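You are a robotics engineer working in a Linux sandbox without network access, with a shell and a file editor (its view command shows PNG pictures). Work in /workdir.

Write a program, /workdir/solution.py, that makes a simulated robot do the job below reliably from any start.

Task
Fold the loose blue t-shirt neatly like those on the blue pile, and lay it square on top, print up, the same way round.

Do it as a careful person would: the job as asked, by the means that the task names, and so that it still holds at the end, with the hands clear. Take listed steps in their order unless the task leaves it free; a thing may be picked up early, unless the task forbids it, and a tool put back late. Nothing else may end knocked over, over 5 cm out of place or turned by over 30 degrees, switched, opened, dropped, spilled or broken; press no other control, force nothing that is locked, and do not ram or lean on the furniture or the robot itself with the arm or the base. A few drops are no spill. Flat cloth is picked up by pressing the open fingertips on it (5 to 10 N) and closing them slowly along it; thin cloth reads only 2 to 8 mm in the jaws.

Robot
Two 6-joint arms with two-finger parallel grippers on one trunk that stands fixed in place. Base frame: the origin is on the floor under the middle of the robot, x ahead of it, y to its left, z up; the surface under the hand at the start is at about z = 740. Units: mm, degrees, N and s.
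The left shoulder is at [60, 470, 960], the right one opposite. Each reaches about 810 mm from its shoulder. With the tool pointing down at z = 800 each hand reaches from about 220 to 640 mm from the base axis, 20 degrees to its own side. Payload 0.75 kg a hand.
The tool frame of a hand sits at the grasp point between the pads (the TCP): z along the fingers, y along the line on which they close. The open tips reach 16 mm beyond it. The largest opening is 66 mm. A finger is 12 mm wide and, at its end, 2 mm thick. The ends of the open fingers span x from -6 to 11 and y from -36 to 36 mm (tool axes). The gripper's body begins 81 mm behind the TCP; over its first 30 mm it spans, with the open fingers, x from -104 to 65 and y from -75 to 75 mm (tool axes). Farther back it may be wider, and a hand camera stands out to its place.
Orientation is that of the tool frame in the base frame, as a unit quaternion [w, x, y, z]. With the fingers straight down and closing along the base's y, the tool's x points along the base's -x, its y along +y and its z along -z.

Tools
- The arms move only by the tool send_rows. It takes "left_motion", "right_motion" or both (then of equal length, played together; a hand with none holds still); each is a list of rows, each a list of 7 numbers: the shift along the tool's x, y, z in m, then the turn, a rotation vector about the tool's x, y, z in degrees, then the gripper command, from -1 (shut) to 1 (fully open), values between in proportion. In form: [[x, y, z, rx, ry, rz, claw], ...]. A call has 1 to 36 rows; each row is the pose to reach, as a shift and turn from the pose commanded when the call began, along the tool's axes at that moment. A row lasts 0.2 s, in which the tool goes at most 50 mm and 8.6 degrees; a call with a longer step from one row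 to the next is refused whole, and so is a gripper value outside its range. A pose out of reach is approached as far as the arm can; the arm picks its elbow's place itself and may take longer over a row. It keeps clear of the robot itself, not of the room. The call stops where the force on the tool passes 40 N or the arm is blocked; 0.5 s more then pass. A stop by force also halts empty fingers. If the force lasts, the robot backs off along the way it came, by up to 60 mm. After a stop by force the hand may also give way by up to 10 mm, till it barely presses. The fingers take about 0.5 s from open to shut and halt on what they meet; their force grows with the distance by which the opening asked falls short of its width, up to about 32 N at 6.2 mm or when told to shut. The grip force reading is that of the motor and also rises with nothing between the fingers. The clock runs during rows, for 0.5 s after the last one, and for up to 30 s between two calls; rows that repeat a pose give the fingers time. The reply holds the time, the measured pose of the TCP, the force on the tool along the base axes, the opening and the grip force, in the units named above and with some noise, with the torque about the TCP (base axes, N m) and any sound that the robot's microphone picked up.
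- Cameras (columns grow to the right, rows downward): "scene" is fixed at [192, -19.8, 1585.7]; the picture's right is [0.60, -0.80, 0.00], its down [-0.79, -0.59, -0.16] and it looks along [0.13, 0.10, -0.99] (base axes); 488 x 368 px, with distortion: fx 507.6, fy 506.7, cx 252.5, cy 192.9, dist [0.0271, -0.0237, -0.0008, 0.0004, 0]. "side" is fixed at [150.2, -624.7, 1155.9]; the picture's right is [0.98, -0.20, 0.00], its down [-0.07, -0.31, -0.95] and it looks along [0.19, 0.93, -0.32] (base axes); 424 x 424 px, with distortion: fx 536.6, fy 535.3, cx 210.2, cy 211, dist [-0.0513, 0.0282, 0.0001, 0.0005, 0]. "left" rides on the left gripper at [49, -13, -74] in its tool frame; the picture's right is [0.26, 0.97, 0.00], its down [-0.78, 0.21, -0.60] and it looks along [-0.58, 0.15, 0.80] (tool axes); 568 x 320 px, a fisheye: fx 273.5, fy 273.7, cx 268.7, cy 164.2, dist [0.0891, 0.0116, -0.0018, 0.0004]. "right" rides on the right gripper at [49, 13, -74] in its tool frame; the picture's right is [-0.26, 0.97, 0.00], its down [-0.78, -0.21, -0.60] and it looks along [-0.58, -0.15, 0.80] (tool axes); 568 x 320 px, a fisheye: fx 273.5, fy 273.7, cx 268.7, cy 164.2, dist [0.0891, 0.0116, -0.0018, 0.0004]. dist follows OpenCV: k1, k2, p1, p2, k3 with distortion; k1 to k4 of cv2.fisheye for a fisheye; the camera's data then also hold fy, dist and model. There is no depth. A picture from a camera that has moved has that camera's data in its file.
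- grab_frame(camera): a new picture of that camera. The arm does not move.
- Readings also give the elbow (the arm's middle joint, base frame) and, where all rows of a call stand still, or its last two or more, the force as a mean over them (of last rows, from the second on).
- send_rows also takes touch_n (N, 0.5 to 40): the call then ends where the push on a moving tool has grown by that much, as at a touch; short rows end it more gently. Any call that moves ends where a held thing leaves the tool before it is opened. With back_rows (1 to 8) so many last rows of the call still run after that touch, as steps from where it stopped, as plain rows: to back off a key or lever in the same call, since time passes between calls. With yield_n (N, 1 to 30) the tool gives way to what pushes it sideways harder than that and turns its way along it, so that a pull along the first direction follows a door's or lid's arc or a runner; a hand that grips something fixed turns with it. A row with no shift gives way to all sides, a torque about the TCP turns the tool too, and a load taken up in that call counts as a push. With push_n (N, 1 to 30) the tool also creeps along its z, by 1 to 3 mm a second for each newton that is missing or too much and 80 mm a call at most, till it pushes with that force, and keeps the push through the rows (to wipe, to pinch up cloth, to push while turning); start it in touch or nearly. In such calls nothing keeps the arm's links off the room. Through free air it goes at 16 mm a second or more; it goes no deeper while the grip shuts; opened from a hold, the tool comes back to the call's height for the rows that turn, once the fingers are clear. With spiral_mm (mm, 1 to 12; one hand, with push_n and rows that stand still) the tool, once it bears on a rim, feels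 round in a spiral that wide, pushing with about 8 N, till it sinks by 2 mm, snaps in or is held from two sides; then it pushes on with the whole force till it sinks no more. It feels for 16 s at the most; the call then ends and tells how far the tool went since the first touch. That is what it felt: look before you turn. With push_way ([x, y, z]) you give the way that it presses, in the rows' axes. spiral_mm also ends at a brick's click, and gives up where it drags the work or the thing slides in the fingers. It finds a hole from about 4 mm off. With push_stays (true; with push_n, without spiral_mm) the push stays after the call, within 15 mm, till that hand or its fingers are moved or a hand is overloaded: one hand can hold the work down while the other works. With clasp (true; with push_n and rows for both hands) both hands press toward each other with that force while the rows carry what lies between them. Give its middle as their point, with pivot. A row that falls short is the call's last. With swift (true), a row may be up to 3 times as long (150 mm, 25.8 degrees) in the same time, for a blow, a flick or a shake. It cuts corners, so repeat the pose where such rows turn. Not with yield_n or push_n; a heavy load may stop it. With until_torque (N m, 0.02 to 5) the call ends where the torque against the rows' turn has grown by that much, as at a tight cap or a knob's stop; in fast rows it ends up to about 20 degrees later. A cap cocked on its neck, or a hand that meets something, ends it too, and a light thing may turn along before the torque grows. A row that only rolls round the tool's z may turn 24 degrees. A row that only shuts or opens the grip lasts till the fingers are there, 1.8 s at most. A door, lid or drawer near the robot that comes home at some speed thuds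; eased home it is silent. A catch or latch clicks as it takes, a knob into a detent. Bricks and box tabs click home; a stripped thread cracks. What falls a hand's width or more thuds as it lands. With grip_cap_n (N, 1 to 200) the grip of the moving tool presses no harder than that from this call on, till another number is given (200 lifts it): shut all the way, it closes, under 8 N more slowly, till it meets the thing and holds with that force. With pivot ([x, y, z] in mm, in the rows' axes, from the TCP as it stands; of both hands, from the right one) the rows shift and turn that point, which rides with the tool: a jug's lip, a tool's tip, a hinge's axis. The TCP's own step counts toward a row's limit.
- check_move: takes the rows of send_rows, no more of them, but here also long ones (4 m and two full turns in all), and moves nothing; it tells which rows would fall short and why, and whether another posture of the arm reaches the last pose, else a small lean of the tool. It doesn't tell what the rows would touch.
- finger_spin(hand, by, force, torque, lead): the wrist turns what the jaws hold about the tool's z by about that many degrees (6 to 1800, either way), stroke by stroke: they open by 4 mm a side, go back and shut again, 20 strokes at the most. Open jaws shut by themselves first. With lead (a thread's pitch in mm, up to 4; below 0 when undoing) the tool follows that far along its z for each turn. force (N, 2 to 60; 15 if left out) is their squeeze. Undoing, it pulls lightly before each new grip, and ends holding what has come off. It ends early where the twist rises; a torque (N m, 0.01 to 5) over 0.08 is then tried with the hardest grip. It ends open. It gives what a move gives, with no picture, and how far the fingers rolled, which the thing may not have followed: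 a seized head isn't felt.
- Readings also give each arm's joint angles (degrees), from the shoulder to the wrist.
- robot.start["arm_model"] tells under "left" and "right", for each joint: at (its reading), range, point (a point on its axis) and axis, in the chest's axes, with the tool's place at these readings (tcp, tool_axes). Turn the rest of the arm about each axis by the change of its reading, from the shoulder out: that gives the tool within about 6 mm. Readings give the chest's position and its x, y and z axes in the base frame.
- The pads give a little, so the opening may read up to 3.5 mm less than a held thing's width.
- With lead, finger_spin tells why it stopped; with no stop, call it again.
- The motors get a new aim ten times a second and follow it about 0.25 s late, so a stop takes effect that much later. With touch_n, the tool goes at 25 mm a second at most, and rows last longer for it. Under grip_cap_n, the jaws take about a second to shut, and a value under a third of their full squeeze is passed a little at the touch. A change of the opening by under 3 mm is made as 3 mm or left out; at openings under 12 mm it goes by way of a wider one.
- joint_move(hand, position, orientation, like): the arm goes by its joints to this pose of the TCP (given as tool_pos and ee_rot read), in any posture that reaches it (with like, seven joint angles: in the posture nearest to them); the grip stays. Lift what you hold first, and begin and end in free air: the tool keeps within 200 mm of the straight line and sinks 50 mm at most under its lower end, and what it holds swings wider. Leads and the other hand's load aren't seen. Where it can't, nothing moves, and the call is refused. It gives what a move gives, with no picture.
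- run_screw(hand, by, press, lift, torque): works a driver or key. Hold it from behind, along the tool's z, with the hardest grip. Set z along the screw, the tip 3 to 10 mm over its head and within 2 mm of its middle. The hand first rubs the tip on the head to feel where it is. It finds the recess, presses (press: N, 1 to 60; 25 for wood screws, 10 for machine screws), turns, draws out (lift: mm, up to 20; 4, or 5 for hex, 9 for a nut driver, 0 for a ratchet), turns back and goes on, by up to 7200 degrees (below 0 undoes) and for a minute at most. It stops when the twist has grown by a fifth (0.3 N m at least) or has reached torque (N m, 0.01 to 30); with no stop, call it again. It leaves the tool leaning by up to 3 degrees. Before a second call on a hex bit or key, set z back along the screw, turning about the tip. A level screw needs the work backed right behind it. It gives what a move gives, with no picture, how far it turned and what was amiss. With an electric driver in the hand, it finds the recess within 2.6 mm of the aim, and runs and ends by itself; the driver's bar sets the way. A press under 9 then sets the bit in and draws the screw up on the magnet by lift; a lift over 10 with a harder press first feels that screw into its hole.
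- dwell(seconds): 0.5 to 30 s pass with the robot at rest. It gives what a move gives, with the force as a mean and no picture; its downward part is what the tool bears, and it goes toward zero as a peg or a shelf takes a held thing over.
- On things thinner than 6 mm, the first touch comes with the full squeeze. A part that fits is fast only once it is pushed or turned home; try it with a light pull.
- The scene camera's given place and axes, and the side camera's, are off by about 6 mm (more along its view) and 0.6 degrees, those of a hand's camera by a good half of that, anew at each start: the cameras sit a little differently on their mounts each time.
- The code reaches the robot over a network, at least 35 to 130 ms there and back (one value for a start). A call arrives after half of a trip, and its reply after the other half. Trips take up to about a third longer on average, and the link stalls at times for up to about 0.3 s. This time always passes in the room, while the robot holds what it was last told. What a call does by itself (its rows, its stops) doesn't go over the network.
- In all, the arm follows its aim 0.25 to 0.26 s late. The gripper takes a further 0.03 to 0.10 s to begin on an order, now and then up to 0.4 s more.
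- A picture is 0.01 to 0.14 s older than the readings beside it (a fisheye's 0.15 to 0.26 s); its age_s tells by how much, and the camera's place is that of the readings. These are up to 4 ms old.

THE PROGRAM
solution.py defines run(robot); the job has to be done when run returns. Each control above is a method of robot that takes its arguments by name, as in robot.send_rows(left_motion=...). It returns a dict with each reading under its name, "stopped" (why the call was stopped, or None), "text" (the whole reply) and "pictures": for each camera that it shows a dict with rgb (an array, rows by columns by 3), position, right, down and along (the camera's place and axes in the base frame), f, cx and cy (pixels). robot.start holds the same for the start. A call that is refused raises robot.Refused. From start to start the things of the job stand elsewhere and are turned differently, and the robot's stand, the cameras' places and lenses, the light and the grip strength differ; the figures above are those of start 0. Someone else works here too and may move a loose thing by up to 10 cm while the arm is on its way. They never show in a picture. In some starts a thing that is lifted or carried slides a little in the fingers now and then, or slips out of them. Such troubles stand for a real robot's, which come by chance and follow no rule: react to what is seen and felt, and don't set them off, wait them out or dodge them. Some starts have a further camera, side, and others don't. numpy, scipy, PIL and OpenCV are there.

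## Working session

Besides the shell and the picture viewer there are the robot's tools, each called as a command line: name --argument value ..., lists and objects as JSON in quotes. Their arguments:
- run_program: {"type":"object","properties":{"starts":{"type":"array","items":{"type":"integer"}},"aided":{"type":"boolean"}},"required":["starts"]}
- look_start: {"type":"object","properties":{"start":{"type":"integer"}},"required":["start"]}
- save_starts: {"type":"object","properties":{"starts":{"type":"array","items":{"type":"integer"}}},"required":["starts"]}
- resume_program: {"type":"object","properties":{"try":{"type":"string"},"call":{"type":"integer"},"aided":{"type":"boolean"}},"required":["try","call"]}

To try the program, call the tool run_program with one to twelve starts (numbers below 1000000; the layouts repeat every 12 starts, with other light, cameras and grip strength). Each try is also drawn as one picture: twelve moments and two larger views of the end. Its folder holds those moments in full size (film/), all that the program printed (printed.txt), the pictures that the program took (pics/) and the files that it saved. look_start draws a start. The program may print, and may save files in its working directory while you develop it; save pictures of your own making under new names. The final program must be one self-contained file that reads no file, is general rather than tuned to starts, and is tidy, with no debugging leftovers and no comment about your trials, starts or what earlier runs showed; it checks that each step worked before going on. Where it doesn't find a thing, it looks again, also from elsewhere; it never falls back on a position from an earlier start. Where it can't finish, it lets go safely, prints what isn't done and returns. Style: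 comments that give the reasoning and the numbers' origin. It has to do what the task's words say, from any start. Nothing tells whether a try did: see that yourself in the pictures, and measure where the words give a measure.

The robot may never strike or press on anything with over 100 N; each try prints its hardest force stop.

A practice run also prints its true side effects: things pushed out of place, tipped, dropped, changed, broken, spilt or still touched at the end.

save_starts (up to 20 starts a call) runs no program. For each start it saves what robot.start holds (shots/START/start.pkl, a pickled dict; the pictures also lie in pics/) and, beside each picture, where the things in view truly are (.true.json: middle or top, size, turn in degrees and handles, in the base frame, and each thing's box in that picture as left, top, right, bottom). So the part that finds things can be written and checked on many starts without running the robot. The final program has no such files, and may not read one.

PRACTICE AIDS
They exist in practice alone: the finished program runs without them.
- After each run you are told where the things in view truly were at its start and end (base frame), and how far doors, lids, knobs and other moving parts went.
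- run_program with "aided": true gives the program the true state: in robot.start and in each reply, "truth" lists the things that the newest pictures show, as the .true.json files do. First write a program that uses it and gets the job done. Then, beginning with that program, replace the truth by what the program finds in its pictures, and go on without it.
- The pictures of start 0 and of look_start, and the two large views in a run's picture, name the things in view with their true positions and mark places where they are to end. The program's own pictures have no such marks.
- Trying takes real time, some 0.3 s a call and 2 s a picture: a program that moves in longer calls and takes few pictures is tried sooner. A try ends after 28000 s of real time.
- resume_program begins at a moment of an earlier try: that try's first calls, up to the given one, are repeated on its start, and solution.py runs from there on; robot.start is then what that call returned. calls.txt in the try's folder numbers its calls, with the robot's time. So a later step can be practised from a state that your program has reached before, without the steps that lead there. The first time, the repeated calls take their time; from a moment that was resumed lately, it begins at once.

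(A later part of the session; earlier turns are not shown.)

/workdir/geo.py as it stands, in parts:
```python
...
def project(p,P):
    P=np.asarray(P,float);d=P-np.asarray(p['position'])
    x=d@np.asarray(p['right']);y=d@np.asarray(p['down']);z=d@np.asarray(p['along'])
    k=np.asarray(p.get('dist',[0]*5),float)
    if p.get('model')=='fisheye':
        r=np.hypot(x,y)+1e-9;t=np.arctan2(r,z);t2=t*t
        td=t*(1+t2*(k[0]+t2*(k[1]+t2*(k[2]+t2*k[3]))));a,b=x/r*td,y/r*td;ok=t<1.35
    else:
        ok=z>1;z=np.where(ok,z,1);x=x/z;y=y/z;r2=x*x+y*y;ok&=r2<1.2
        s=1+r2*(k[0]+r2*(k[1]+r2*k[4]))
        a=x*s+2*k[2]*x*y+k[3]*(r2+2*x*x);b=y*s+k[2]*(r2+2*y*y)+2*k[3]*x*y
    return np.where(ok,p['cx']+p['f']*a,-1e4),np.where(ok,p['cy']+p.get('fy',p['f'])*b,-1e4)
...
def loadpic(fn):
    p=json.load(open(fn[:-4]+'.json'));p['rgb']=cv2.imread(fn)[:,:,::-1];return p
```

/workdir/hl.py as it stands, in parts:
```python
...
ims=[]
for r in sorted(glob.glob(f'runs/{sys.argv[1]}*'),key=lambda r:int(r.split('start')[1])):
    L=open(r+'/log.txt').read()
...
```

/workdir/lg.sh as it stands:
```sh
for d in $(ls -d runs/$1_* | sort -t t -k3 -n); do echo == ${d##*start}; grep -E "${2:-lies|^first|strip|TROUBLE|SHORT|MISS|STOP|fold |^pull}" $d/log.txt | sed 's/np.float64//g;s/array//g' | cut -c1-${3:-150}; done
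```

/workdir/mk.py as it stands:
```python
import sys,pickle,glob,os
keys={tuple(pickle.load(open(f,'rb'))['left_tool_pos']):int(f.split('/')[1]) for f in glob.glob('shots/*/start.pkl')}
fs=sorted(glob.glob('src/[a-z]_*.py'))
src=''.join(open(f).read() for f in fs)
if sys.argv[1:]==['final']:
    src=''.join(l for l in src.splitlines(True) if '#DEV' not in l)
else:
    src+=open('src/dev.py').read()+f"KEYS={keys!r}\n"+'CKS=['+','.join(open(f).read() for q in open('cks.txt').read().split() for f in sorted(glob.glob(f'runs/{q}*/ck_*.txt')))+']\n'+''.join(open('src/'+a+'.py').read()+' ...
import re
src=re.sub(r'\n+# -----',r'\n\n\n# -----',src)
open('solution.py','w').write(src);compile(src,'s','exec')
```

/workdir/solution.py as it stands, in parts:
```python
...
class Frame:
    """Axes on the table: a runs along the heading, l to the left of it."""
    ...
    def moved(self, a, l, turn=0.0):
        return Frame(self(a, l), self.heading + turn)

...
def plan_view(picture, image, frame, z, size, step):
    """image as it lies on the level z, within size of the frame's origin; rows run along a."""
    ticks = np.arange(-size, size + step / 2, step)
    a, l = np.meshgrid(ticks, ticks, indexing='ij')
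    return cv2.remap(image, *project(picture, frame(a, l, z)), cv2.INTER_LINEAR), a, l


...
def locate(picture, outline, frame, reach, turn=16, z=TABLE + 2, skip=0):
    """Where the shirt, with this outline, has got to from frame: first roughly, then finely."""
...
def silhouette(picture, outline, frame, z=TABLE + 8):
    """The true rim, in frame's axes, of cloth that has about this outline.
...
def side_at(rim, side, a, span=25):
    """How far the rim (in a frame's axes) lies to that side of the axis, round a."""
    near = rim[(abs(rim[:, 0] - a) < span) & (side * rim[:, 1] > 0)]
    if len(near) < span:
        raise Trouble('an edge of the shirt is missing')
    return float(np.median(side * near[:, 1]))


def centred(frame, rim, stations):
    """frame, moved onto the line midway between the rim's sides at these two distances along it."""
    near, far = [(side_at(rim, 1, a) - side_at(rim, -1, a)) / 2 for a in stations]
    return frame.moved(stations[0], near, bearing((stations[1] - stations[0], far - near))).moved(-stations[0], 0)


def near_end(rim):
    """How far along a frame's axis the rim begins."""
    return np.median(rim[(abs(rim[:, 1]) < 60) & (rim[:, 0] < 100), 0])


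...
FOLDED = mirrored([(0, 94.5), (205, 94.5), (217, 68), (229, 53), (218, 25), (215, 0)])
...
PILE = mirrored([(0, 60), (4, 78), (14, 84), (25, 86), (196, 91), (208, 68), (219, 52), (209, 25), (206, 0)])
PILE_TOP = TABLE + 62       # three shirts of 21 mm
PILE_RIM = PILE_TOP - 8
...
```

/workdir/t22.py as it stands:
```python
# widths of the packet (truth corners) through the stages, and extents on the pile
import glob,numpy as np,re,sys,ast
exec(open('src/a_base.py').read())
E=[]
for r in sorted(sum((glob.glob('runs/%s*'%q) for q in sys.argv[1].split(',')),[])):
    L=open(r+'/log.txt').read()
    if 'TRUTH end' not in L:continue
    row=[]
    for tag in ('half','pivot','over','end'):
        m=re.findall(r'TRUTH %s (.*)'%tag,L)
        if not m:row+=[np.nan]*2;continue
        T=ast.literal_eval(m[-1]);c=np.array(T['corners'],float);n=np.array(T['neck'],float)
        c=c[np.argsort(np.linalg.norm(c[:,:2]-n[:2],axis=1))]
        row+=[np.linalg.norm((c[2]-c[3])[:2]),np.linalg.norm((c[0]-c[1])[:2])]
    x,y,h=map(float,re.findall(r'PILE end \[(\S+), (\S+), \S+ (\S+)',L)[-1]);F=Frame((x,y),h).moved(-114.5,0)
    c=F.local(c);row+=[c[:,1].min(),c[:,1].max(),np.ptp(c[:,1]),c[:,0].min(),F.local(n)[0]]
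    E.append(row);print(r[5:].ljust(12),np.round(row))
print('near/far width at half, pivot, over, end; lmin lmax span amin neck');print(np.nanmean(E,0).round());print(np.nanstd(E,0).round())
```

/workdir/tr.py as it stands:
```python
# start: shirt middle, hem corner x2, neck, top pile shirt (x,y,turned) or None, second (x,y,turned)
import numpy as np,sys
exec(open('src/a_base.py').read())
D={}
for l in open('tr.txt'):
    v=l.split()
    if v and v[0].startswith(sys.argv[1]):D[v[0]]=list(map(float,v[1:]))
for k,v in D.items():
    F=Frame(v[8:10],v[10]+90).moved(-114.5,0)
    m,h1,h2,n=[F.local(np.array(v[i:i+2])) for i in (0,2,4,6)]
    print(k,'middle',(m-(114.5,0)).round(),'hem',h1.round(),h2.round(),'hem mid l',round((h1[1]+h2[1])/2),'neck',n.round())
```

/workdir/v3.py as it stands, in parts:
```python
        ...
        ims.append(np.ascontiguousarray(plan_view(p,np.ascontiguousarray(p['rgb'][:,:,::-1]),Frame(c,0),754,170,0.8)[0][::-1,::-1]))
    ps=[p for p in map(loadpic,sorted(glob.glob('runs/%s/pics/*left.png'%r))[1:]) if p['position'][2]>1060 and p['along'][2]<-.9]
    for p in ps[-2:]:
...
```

```bash
cd /workdir && cat >> tr.txt <<'E'
087_132 353 423 446 497 446 355 463 425 363 419 -88
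087_133 367 538 473 565 414 434 469 491 373 536 -116
087_134 391 508 497 537 442 416 494 459 398 500 -115
087_135 363 503 467 523 419 401 456 450 376 505 -115
087_136 327 468 434 514 400 366 427 432 340 468 -106
087_137 380 391 472 471 479 327 487 395 394 393 -90
087_138 392 494 445 611 509 474 496 518 398 495 -70
087_139 367 408 450 486 480 343 471 427 377 409 -80
087_140 409 384 467 485 516 355 507 416 408 384 -68
087_141 376 441 467 507 482 378 479 465 388 442 -78
087_142 352 410 414 491 464 368 453 454 371 411 -69
087_143 336 491 398 579 452 470 433 535 344 496 -64
E
python tr.py 087; wc -c runs/087*/printed.txt; cat runs/087*/printed.txt
cat > e3.py <<'E'
# unaided runs: bare pile view and last top view, rectified about the pile as the program's own gauge finds it; outline of the pile's nominal size drawn in
import glob,cv2,numpy as np,sys
from geo import *
exec(open('solution.py').read())
ims=[]
for r in sorted(glob.glob(f'runs/{sys.argv[1]}*'),key=lambda r:int(r.split('start')[1])):
    ps=[p for p in map(loadpic,sorted(glob.glob(r+'/pics/*left.png'))[1:]) if p['position'][2]>1060 and p['along'][2]<-.9]
    last=ps[-1];same=[p for p in ps if np.linalg.norm(np.array(p['position'])-last['position'])<8 and np.dot(p['right'],last['right'])>.999]
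    t=[l.split() for l in open('tr.txt') if l.startswith(r[5:9]+r.split('start')[1]+' ')][0];F=Frame(np.array(t[9:11],float),float(t[11])+90).moved(-114.5,0)
    for bare in same[:-1][::-1][::-1]:
        try:G=locate(bare,PILE,F,60,z=PILE_RIM)
        except Trouble:continue
        for _ in range(2):
            rim=silhouette(bare,PILE,G,PILE_RIM);G=centred(G,rim,(45,165)).moved(near_end(rim),0)
        break
    rim=silhouette(last,FOLDED,G,PILE_TOP+10);v=rim[rim[:,0]<215]
    print(r[5:],'near',near_end(rim).round(),'left',[round(side_at(rim,1,a,15)) for a in (30,100,170)],v[:,1].max().round(),'right',[round(side_at(rim,-1,a,15)) for a in (30,100,170)],-v[:,1].min().round(),'width',np.ptp(v[:,1]).round())
    im=np.ascontiguousarray(plan_view(last,np.ascontiguousarray(last['rgb'][:,:,::-1]),G.moved(115,0),PILE_TOP+10,160,1)[0][::-1,::-1])
    P=np.array([(160-l,160-(a-115)) for a,l in PILE]).round().astype('i4');cv2.polylines(im,[P],True,(0,255,255),1)
    cv2.putText(im,r.split('start')[1],(3,14),0,0.45,(0,255,255),1);ims.append(im)
c=4
while len(ims)%c:ims.append(ims[0]*0)
cv2.imwrite('m.png',np.vstack([np.hstack(ims[i:i+c]) for i in range(0,len(ims),c)]))
E
python e3.py 087
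```

```text
087_132 middle [-10.   4.] hem [200.  75.] [195. -67.] hem mid l 4 neck [215.   3.]
087_133 middle [-6. -1.] hem [192.  70.] [196. -74.] hem mid l -2 neck [221.   2.]
087_134 middle [-10.   4.] hem [189.  75.] [190. -58.] hem mid l 9 neck [219.   3.]
087_135 middle [-11.  -7.] hem [189.  55.] [197. -76.] hem mid l -11 neck [210. -16.]
087_136 middle [-12.  -4.] hem [192.  70.] [200. -82.] hem mid l -6 neck [208. -11.]
087_137 middle [-14.  -2.] hem [192.  78.] [200. -66.] hem mid l 6 neck [208.   2.]
087_138 middle [-6.  1.] hem [198.  93.] [212. -58.] hem mid l 18 neck [214. -12.]
087_139 middle [-10.   1.] hem [200.  63.] [204. -83.] hem mid l -10 neck [210.   1.]
087_140 middle [ 1. -0.] hem [207.  72.] [204. -67.] hem mid l 2 neck [218.  -7.]
087_141 middle [-12.   2.] hem [205.  47.] [193. -82.] hem mid l -17 neck [208.   4.]
087_142 middle [-18.   6.] hem [183.  59.] [186. -73.] hem mid l -7 neck [206.  11.]
087_143 middle [-9. -1.] hem [199.  51.] [200. -71.] hem mid l -10 neck [212.  -4.]
0 runs/087_start132/printed.txt
0 runs/087_start133/printed.txt
0 runs/087_start134/printed.txt
0 runs/087_start135/printed.txt
0 runs/087_start136/printed.txt
0 runs/087_start137/printed.txt
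0 runs/087_start138/printed.txt
0 runs/087_start139/printed.txt
0 runs/087_start140/printed.txt
0 runs/087_start141/printed.txt
0 runs/087_start142/printed.txt
0 runs/087_start143/printed.txt
0 total
087_start132 near -4.0 left [90, 94, 96] 98.0 right [89, 90, 88] 90.0 width 188.0
087_start133 near -2.0 left [85, 89, 94] 94.0 right [98, 102, 103] 104.0 width 198.0
087_start134 near -4.0 left [94, 95, 98] 100.0 right [91, 97, 101] 105.0 width 205.0
087_start135 near -4.0 left [87, 91, 94] 95.0 right [94, 100, 102] 104.0 width 199.0
087_start136 near -2.0 left [90, 94, 100] 100.0 right [96, 101, 106] 107.0 width 207.0
087_start137 near -10.0 left [90, 95, 97] 99.0 right [98, 105, 107] 108.0 width 207.0
087_start138 near -2.0 left [96, 103, 109] 111.0 right [93, 102, 109] 110.0 width 221.0
087_start139 near -4.0 left [87, 92, 91] 94.0 right [90, 94, 97] 99.0 width 193.0
087_start140 near -0.0 left [82, 87, 91] 92.0 right [88, 100, 109] 110.0 width 202.0
087_start141 near -6.0 left [92, 96, 99] 100.0 right [93, 94, 100] 104.0 width 204.0
087_start142 near -10.0 left [91, 96, 100] 102.0 right [86, 94, 97] 98.0 width 200.0
087_start143 near -4.0 left [91, 96, 96] 99.0 right [96, 99, 98] 100.0 width 199.0
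```

View /workdir/m.png

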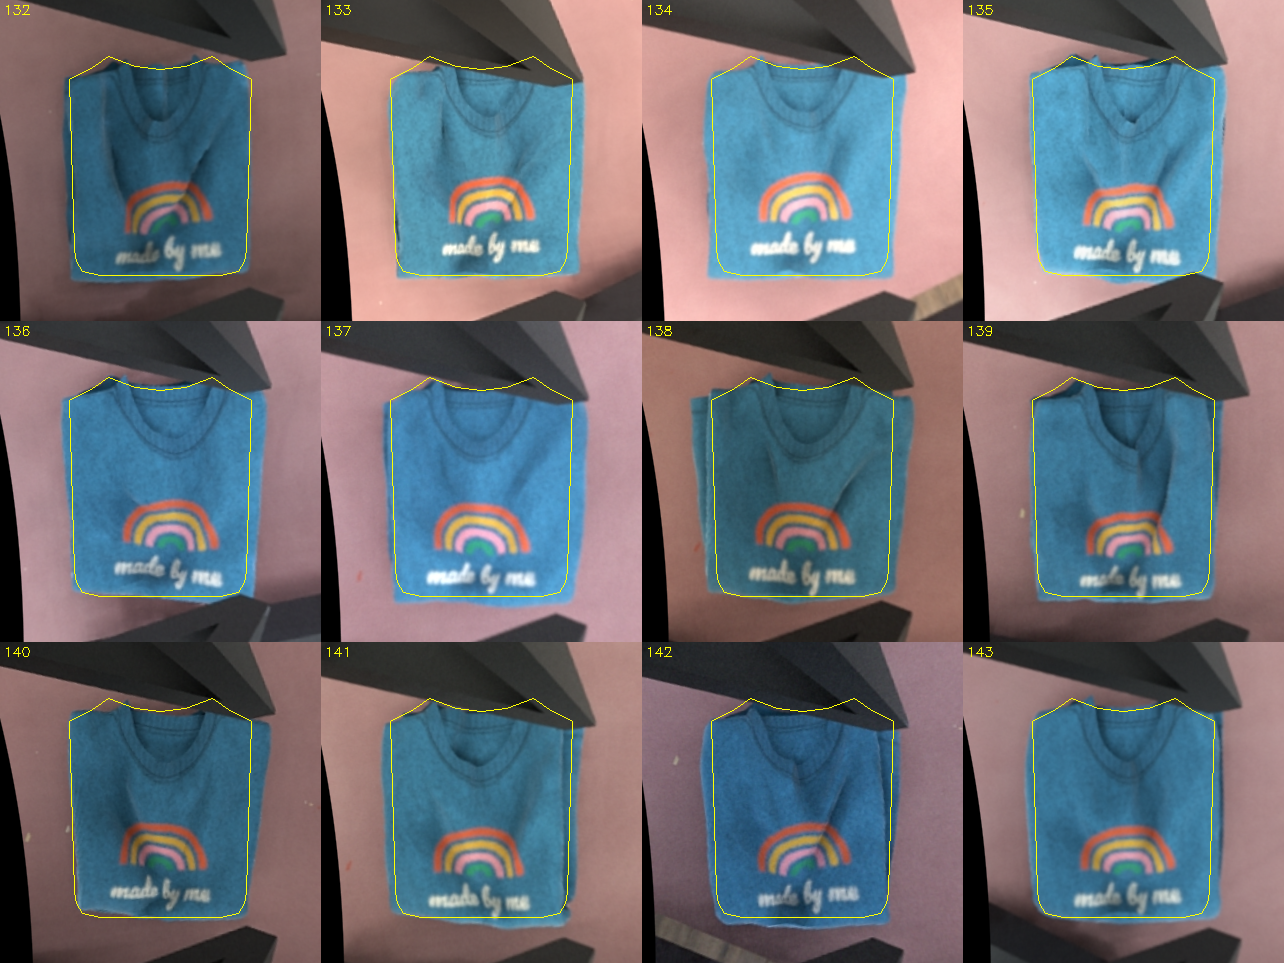

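```bash
cd /workdir && python - <<'E'
import re,glob
with open('tr.txt','a') as f:
    for r in glob.glob('runs/086*')+glob.glob('runs/084*'):
        x,y,h=map(float,re.findall(r'PILE end \[(\S+), (\S+), \S+ (\S+)',open(r+'/log.txt').read())[-1])
        print(r[5:9]+r.split('start')[1],*[0]*8,x,y,h-90,file=f)
E
cp m.png m087.png; (python e3.py 084; python e3.py 086) | awk '{print $1,$NF}' | sort > /tmp/a; python t22.py 084,086 2>/dev/null | tr -d '\n' | sed 's/08[46]_/\n&/g' | tr -d '[]' | awk 'NF>5{print $1,$12}' | sort > /tmp/b; join /tmp/a /tmp/b | awk '{print $0,$2-$3; s+=$2-$3;n++}END{print s/n}'; grep -n -i -v -E "s (send_rows|grab_frame)$" runs/087_start134/calls.txt | head; ls runs/087_start134
```

```text
084_start122 188.0 182. 6
084_start125 196.0 181. 15
084_start126 201.0 188. 13
084_start127 208.0 185. 23
084_start129 206.0 193. 13
084_start130 197.0 192. 5
084_start50 203.0 190. 13
084_start57 191.0 184. 7
086_start67 209.0 188. 21
086_start68 227.0 223. 4
086_start69 215.0 195. 20
086_start70 191.0 196. -5
086_start71 225.0 206. 19
086_start73 202.0 187. 15
086_start74 211.0 205. 6
086_start75 207.0 187. 20
086_start76 228.0 212. 16
086_start77 210.0 203. 7
086_start78 197.0 192. 5
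086_start84 199.0 191. 8
11.55
calls.txt
film
film.png
pics
printed.txt
solution.py
```

View /workdir/runs/087_start138/film.png

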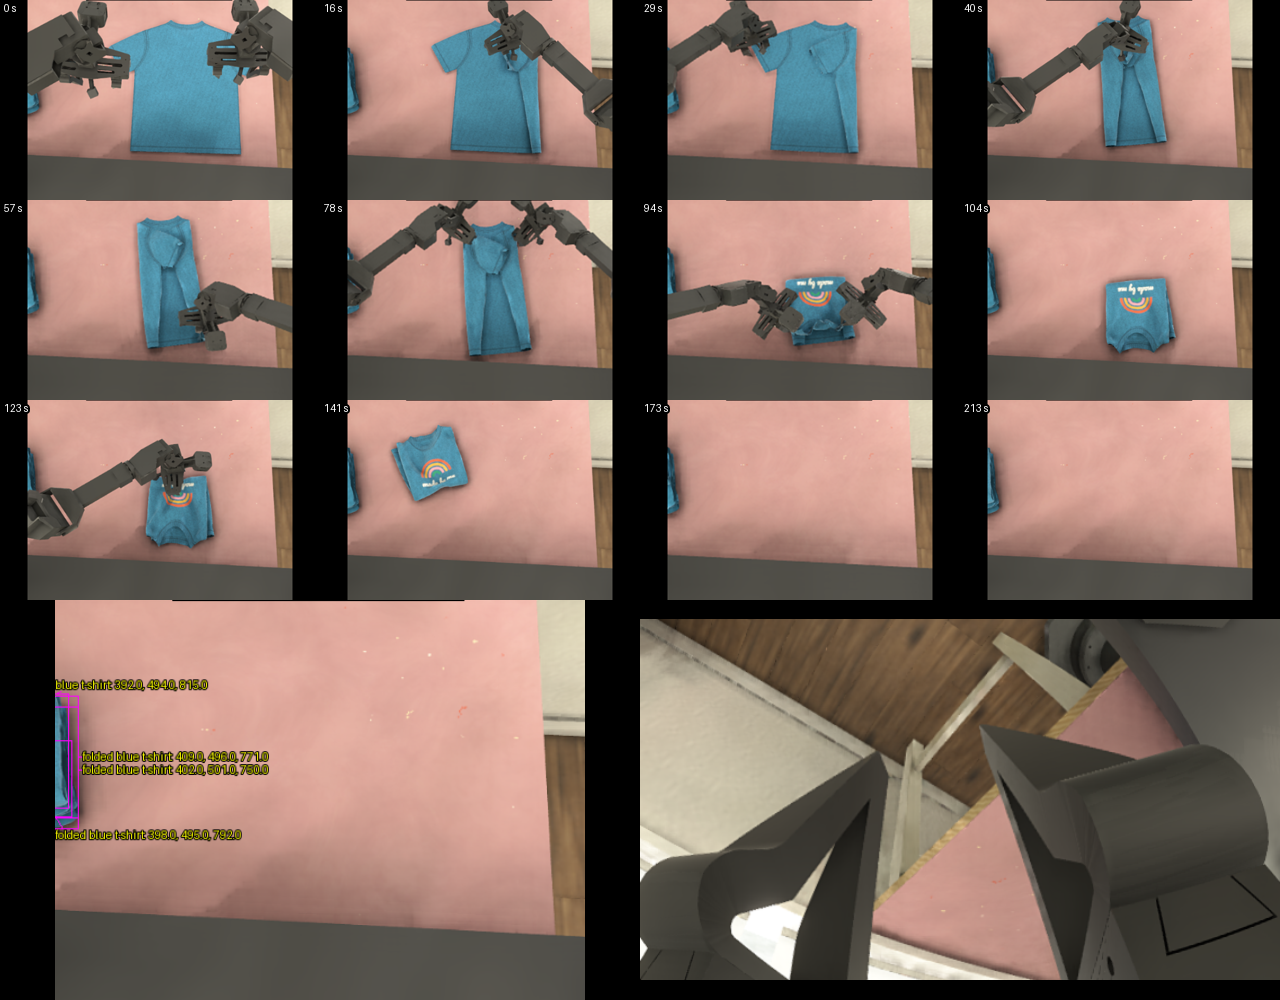

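```bash
cd /workdir && python mk.py x3
```

```text
(no output)
```

run_program --starts '[138,134]' --aided true

```text
start 138: the program ran to its end; ended at 208 s after 130 calls; force stops 0; side effects: none; picture: runs/088_start138/film.png
truly, at the start (base frame, mm): blue t-shirt middle [444.0, -66.0, 742.0], its own corners (two of the hem, then the upper outer ends) [[216.0, -238.0, 742.0], [209.0, 95.0, 742.0], [553.0, 189.0, 743.0], [565.0, -316.0, 743.0]], the middle of its top edge [647.0, -62.0, 742.0], 100% lying open; folded blue t-shirt middle [398.0, 495.0, 792.0], turned -70.0 degrees; folded blue t-shirt middle [409.0, 496.0, 771.0], turned -69.0 degrees
truly, at the end (base frame, mm): blue t-shirt middle [394.0, 496.0, 815.0], its own corners (two of the hem, then the upper outer ends) [[459.0, 594.0, 808.0], [505.0, 455.0, 808.0], [421.0, 525.0, 807.0], [435.0, 480.0, 816.0]], the middle of its top edge [493.0, 533.0, 808.0], 28% lying open; folded blue t-shirt middle [398.0, 495.0, 792.0], turned -70.0 degrees; folded blue t-shirt middle [409.0, 495.0, 771.0], turned -69.0 degrees; folded blue t-shirt middle [402.0, 501.0, 750.0], turned -72.0 degrees

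start 134: the program ran to its end; ended at 182 s after 126 calls; force stops 0; side effects: none; picture: runs/088_start134/film.png
truly, at the start (base frame, mm): blue t-shirt middle [458.0, 92.0, 742.0], its own corners (two of the hem, then the upper outer ends) [[243.0, -95.0, 742.0], [212.0, 236.0, 742.0], [549.0, 354.0, 743.0], [596.0, -148.0, 743.0]], the middle of its top edge [660.0, 111.0, 742.0], 100% lying open; folded blue t-shirt middle [398.0, 500.0, 792.0], turned -115.0 degrees; folded blue t-shirt middle [405.0, 496.0, 771.0], turned -113.0 degrees; folded blue t-shirt middle [401.0, 505.0, 750.0], turned -116.0 degrees
truly, at the end (base frame, mm): blue t-shirt middle [390.0, 505.0, 815.0], its own corners (two of the hem, then the upper outer ends) [[507.0, 541.0, 807.0], [437.0, 399.0, 808.0], [419.0, 501.0, 812.0], [392.0, 480.0, 807.0]], the middle of its top edge [490.0, 452.0, 804.0], 28% lying open; folded blue t-shirt middle [398.0, 500.0, 792.0], turned -115.0 degrees; folded blue t-shirt middle [405.0, 496.0, 771.0], turned -113.0 degrees; folded blue t-shirt middle [402.0, 505.0, 750.0], turned -116.0 degrees
```

```bash
cd /workdir && cp dev/solution_087.py solution.py; python t25.py 088; python t22.py 088 2>/dev/null | head -3; grep -B6 -A3 STOPPED runs/088*/log.txt | cut -c1-200 | sed 's/np.float64//g'; sed -n '/^corners/,/^pile?/p' runs/088_start138/log.txt | grep -v -E "press|MARK" | cut -c1-260
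```

```text
088_start134 [-11. -20. -19. -22.  -5.  -9. 198. -19.  nan  64.  -4.  -2. 202. 207.]
088_start138 [ -8.  -6.  -6. -11.   8.   4. 199.   1.   0.  63.   2.   1. 196. 200.]
land1 land half round over end | far width | aside l r | rainbow a l h | packet w half, round
[ -9.4 -13.1 -12.2 -16.9   1.5  -2.1 198.8  -9.    0.   63.5  -1.   -0.5 199.  203.5]
[ 1.8  6.9  6.3  5.6  6.3  6.5  0.5 10.   0.   0.5  3.   1.5  3.   3.5]
088_start134 [188. 183.  nan  nan 188. 176. 179. 198. -92. 105. 197.   2. 218.]
088_start138 [190. 188.  nan  nan 185. 185. 178. 199. -96. 103. 199.   8. 217.]
near/far width at half, pivot, over, end; lmin lmax span amin neck
corners [array([416.,  87.]), array([414., -93.])]
  look left [ 8. -0.] 0 1.0 lag [ 0. -2.  3.] tilt 28.0 az -45.0 rise 0
  look right [3. 3.] 2 0.98 lag [-2.  3.  3.] tilt 30.0 az 45.0 rise 0
down t 73.0 | l [613.  75. 736.] e[ 3. -4. 15.] F[-12.   9.  12.] w44.0 | r [625. -94. 732.] e[ 2.  7. 14.] F[-12.  -7.  12.] w44.0
  look left [-9.  3.] 4 0.99 lag [ 3. -4. 15.] tilt 28.0 az -45.0 rise 8
  miss left [-11.   3.]
  look right [-5. -4.] 0 0.97 lag [ 2.  7. 14.] tilt 30.0 az 45.0 rise 3
  miss right [-6. -7.]
shut t 75.8 | l [613.  75. 736.] e[ 1. -9. 15.] F[-0. -2.  9.] w2.8 | r [625. -94. 732.] e[-0. 12. 15.] F[-4. -1.  9.] w3.2
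unmoved [12. -3.] 0.98
  aside [1. 0.]
land t 81.4 | l [270.  31. 774.] e[ 4. -3.  6.] F[ 2. -1.  4.] w2.4 | r [ 291. -111.  774.] e[4. 1. 7.] F[2. 1. 4.] w2.8
TRUTH land {'corners': [[241, -140, 749], [447, -123, 745], [438, 67, 755], [219, 43, 750]], 'top_z': 789, 'own_corners': [[241, -128, 747], [229, 30, 746], [343, -60, 744], [343, -9, 748]], 'neck': [258, -39, 756]}
rainbow 0.94 (array([39.,  8.]), 0.0)
  fold [240.6 235.6] 80 hem 39
land t 83.8 | l [218.  24. 774.] e[ 4. -4.  7.] F[ 2. -1.  4.] w2.4 | r [ 248. -115.  774.] e[4. 2. 4.] F[2. 0. 4.] w2.8
TRUTH land {'corners': [[240, -141, 748], [423, -124, 747], [410, 66, 754], [217, 46, 745]], 'top_z': 786, 'own_corners': [[240, -128, 746], [227, 28, 745], [296, -63, 744], [292, -13, 749]], 'neck': [214, -46, 744]}
rainbow 1.17 (array([64.,  4.]), 0.0)
  fold [214.  214.8] 151 hem 64
locate [426. -33.] 184.6 0.98
packet [422. -33.] 184.63300081959997 [226. 196.]
TRUTH half {'corners': [[240, -143, 745], [424, -124, 747], [411, 66, 753], [208, 42, 770]], 'top_z': 780, 'own_corners': [[240, -128, 746], [228, 29, 745], [296, -63, 744], [292, -13, 749]], 'neck': [212, -46, 742]}
rainbow 1.15 (array([63.,  2.]), 1.0)
pile? (380, 460) [410. 496.] 24.0 0.99
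```

```bash
cd /workdir && cat > e4.py <<'E'
import glob,cv2,numpy as np,sys
from geo import *
exec(open('solution.py').read())
rows=[]
for r in sys.argv[1:]:
    fs=sorted(glob.glob(f'runs/{r}/pics/*.png'))
    k=[i for i,f in enumerate(fs) if f.endswith('right.png')][-1]
    sc=[f for f in fs[k:] if 'scene' in f][:3]
    rows.append(np.hstack([cv2.imread(fs[k-1]),cv2.imread(fs[k])]))
    s=[]
    for f in sc:
        p=loadpic(f);s.append(np.ascontiguousarray(plan_view(p,np.ascontiguousarray(p['rgb'][:,:,::-1]),Frame((320,-20),0),755,188,1)[0][::-1,::-1]))
    s=np.hstack(s);rows.append(np.pad(s,((0,0),(0,1136-s.shape[1]),(0,0))))
cv2.imwrite('m.png',np.vstack(rows))
E
python e4.py 087_start138 088_start138
```

```text
(no output)
```

View /workdir/m.png

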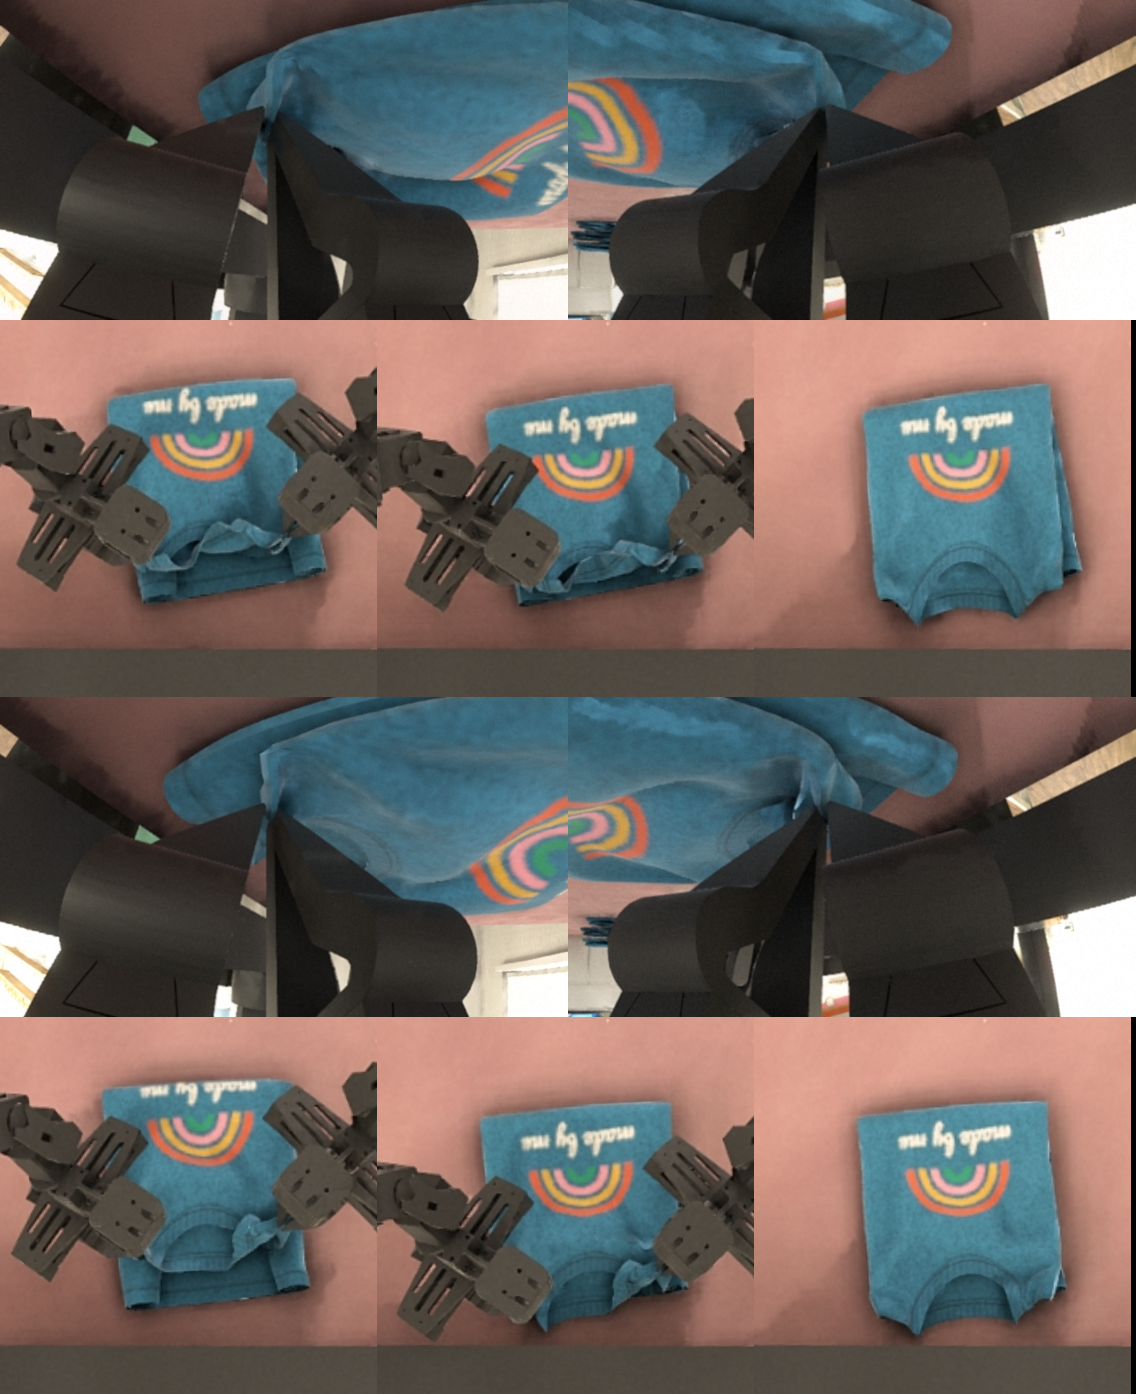

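```bash
cd /workdir && cmp solution.py dev/solution_087.py && echo same && wc -l solution.py && grep -n "truth\|open(\|#DEV\|imwrite\|pickle" solution.py; ls runs | tail -20; tail -15 tr.txt
```

```text
same
1157 solution.py
086_start74
086_start75
086_start76
086_start77
086_start78
086_start84
087_start132
087_start133
087_start134
087_start135
087_start136
087_start137
087_start138
087_start139
087_start140
087_start141
087_start142
087_start143
088_start134
088_start138
086_77 0 0 0 0 0 0 0 0 395.0 393.0 -90.0
086_76 0 0 0 0 0 0 0 0 339.0 467.0 -106.0
086_74 0 0 0 0 0 0 0 0 399.0 500.0 -115.0
086_75 0 0 0 0 0 0 0 0 376.0 505.0 -114.0
086_69 0 0 0 0 0 0 0 0 388.0 442.0 -78.0
086_71 0 0 0 0 0 0 0 0 345.0 496.0 -64.0
086_73 0 0 0 0 0 0 0 0 373.0 536.0 -116.0
084_126 0 0 0 0 0 0 0 0 398.0 495.0 -70.0
084_129 0 0 0 0 0 0 0 0 390.0 442.0 -78.0
084_50 0 0 0 0 0 0 0 0 398.0 500.0 -114.0
084_127 0 0 0 0 0 0 0 0 377.0 409.0 -80.0
084_130 0 0 0 0 0 0 0 0 372.0 411.0 -69.0
084_125 0 0 0 0 0 0 0 0 394.0 393.0 -90.0
084_57 0 0 0 0 0 0 0 0 388.0 442.0 -78.0
084_122 0 0 0 0 0 0 0 0 393.0 502.0 -114.0
```

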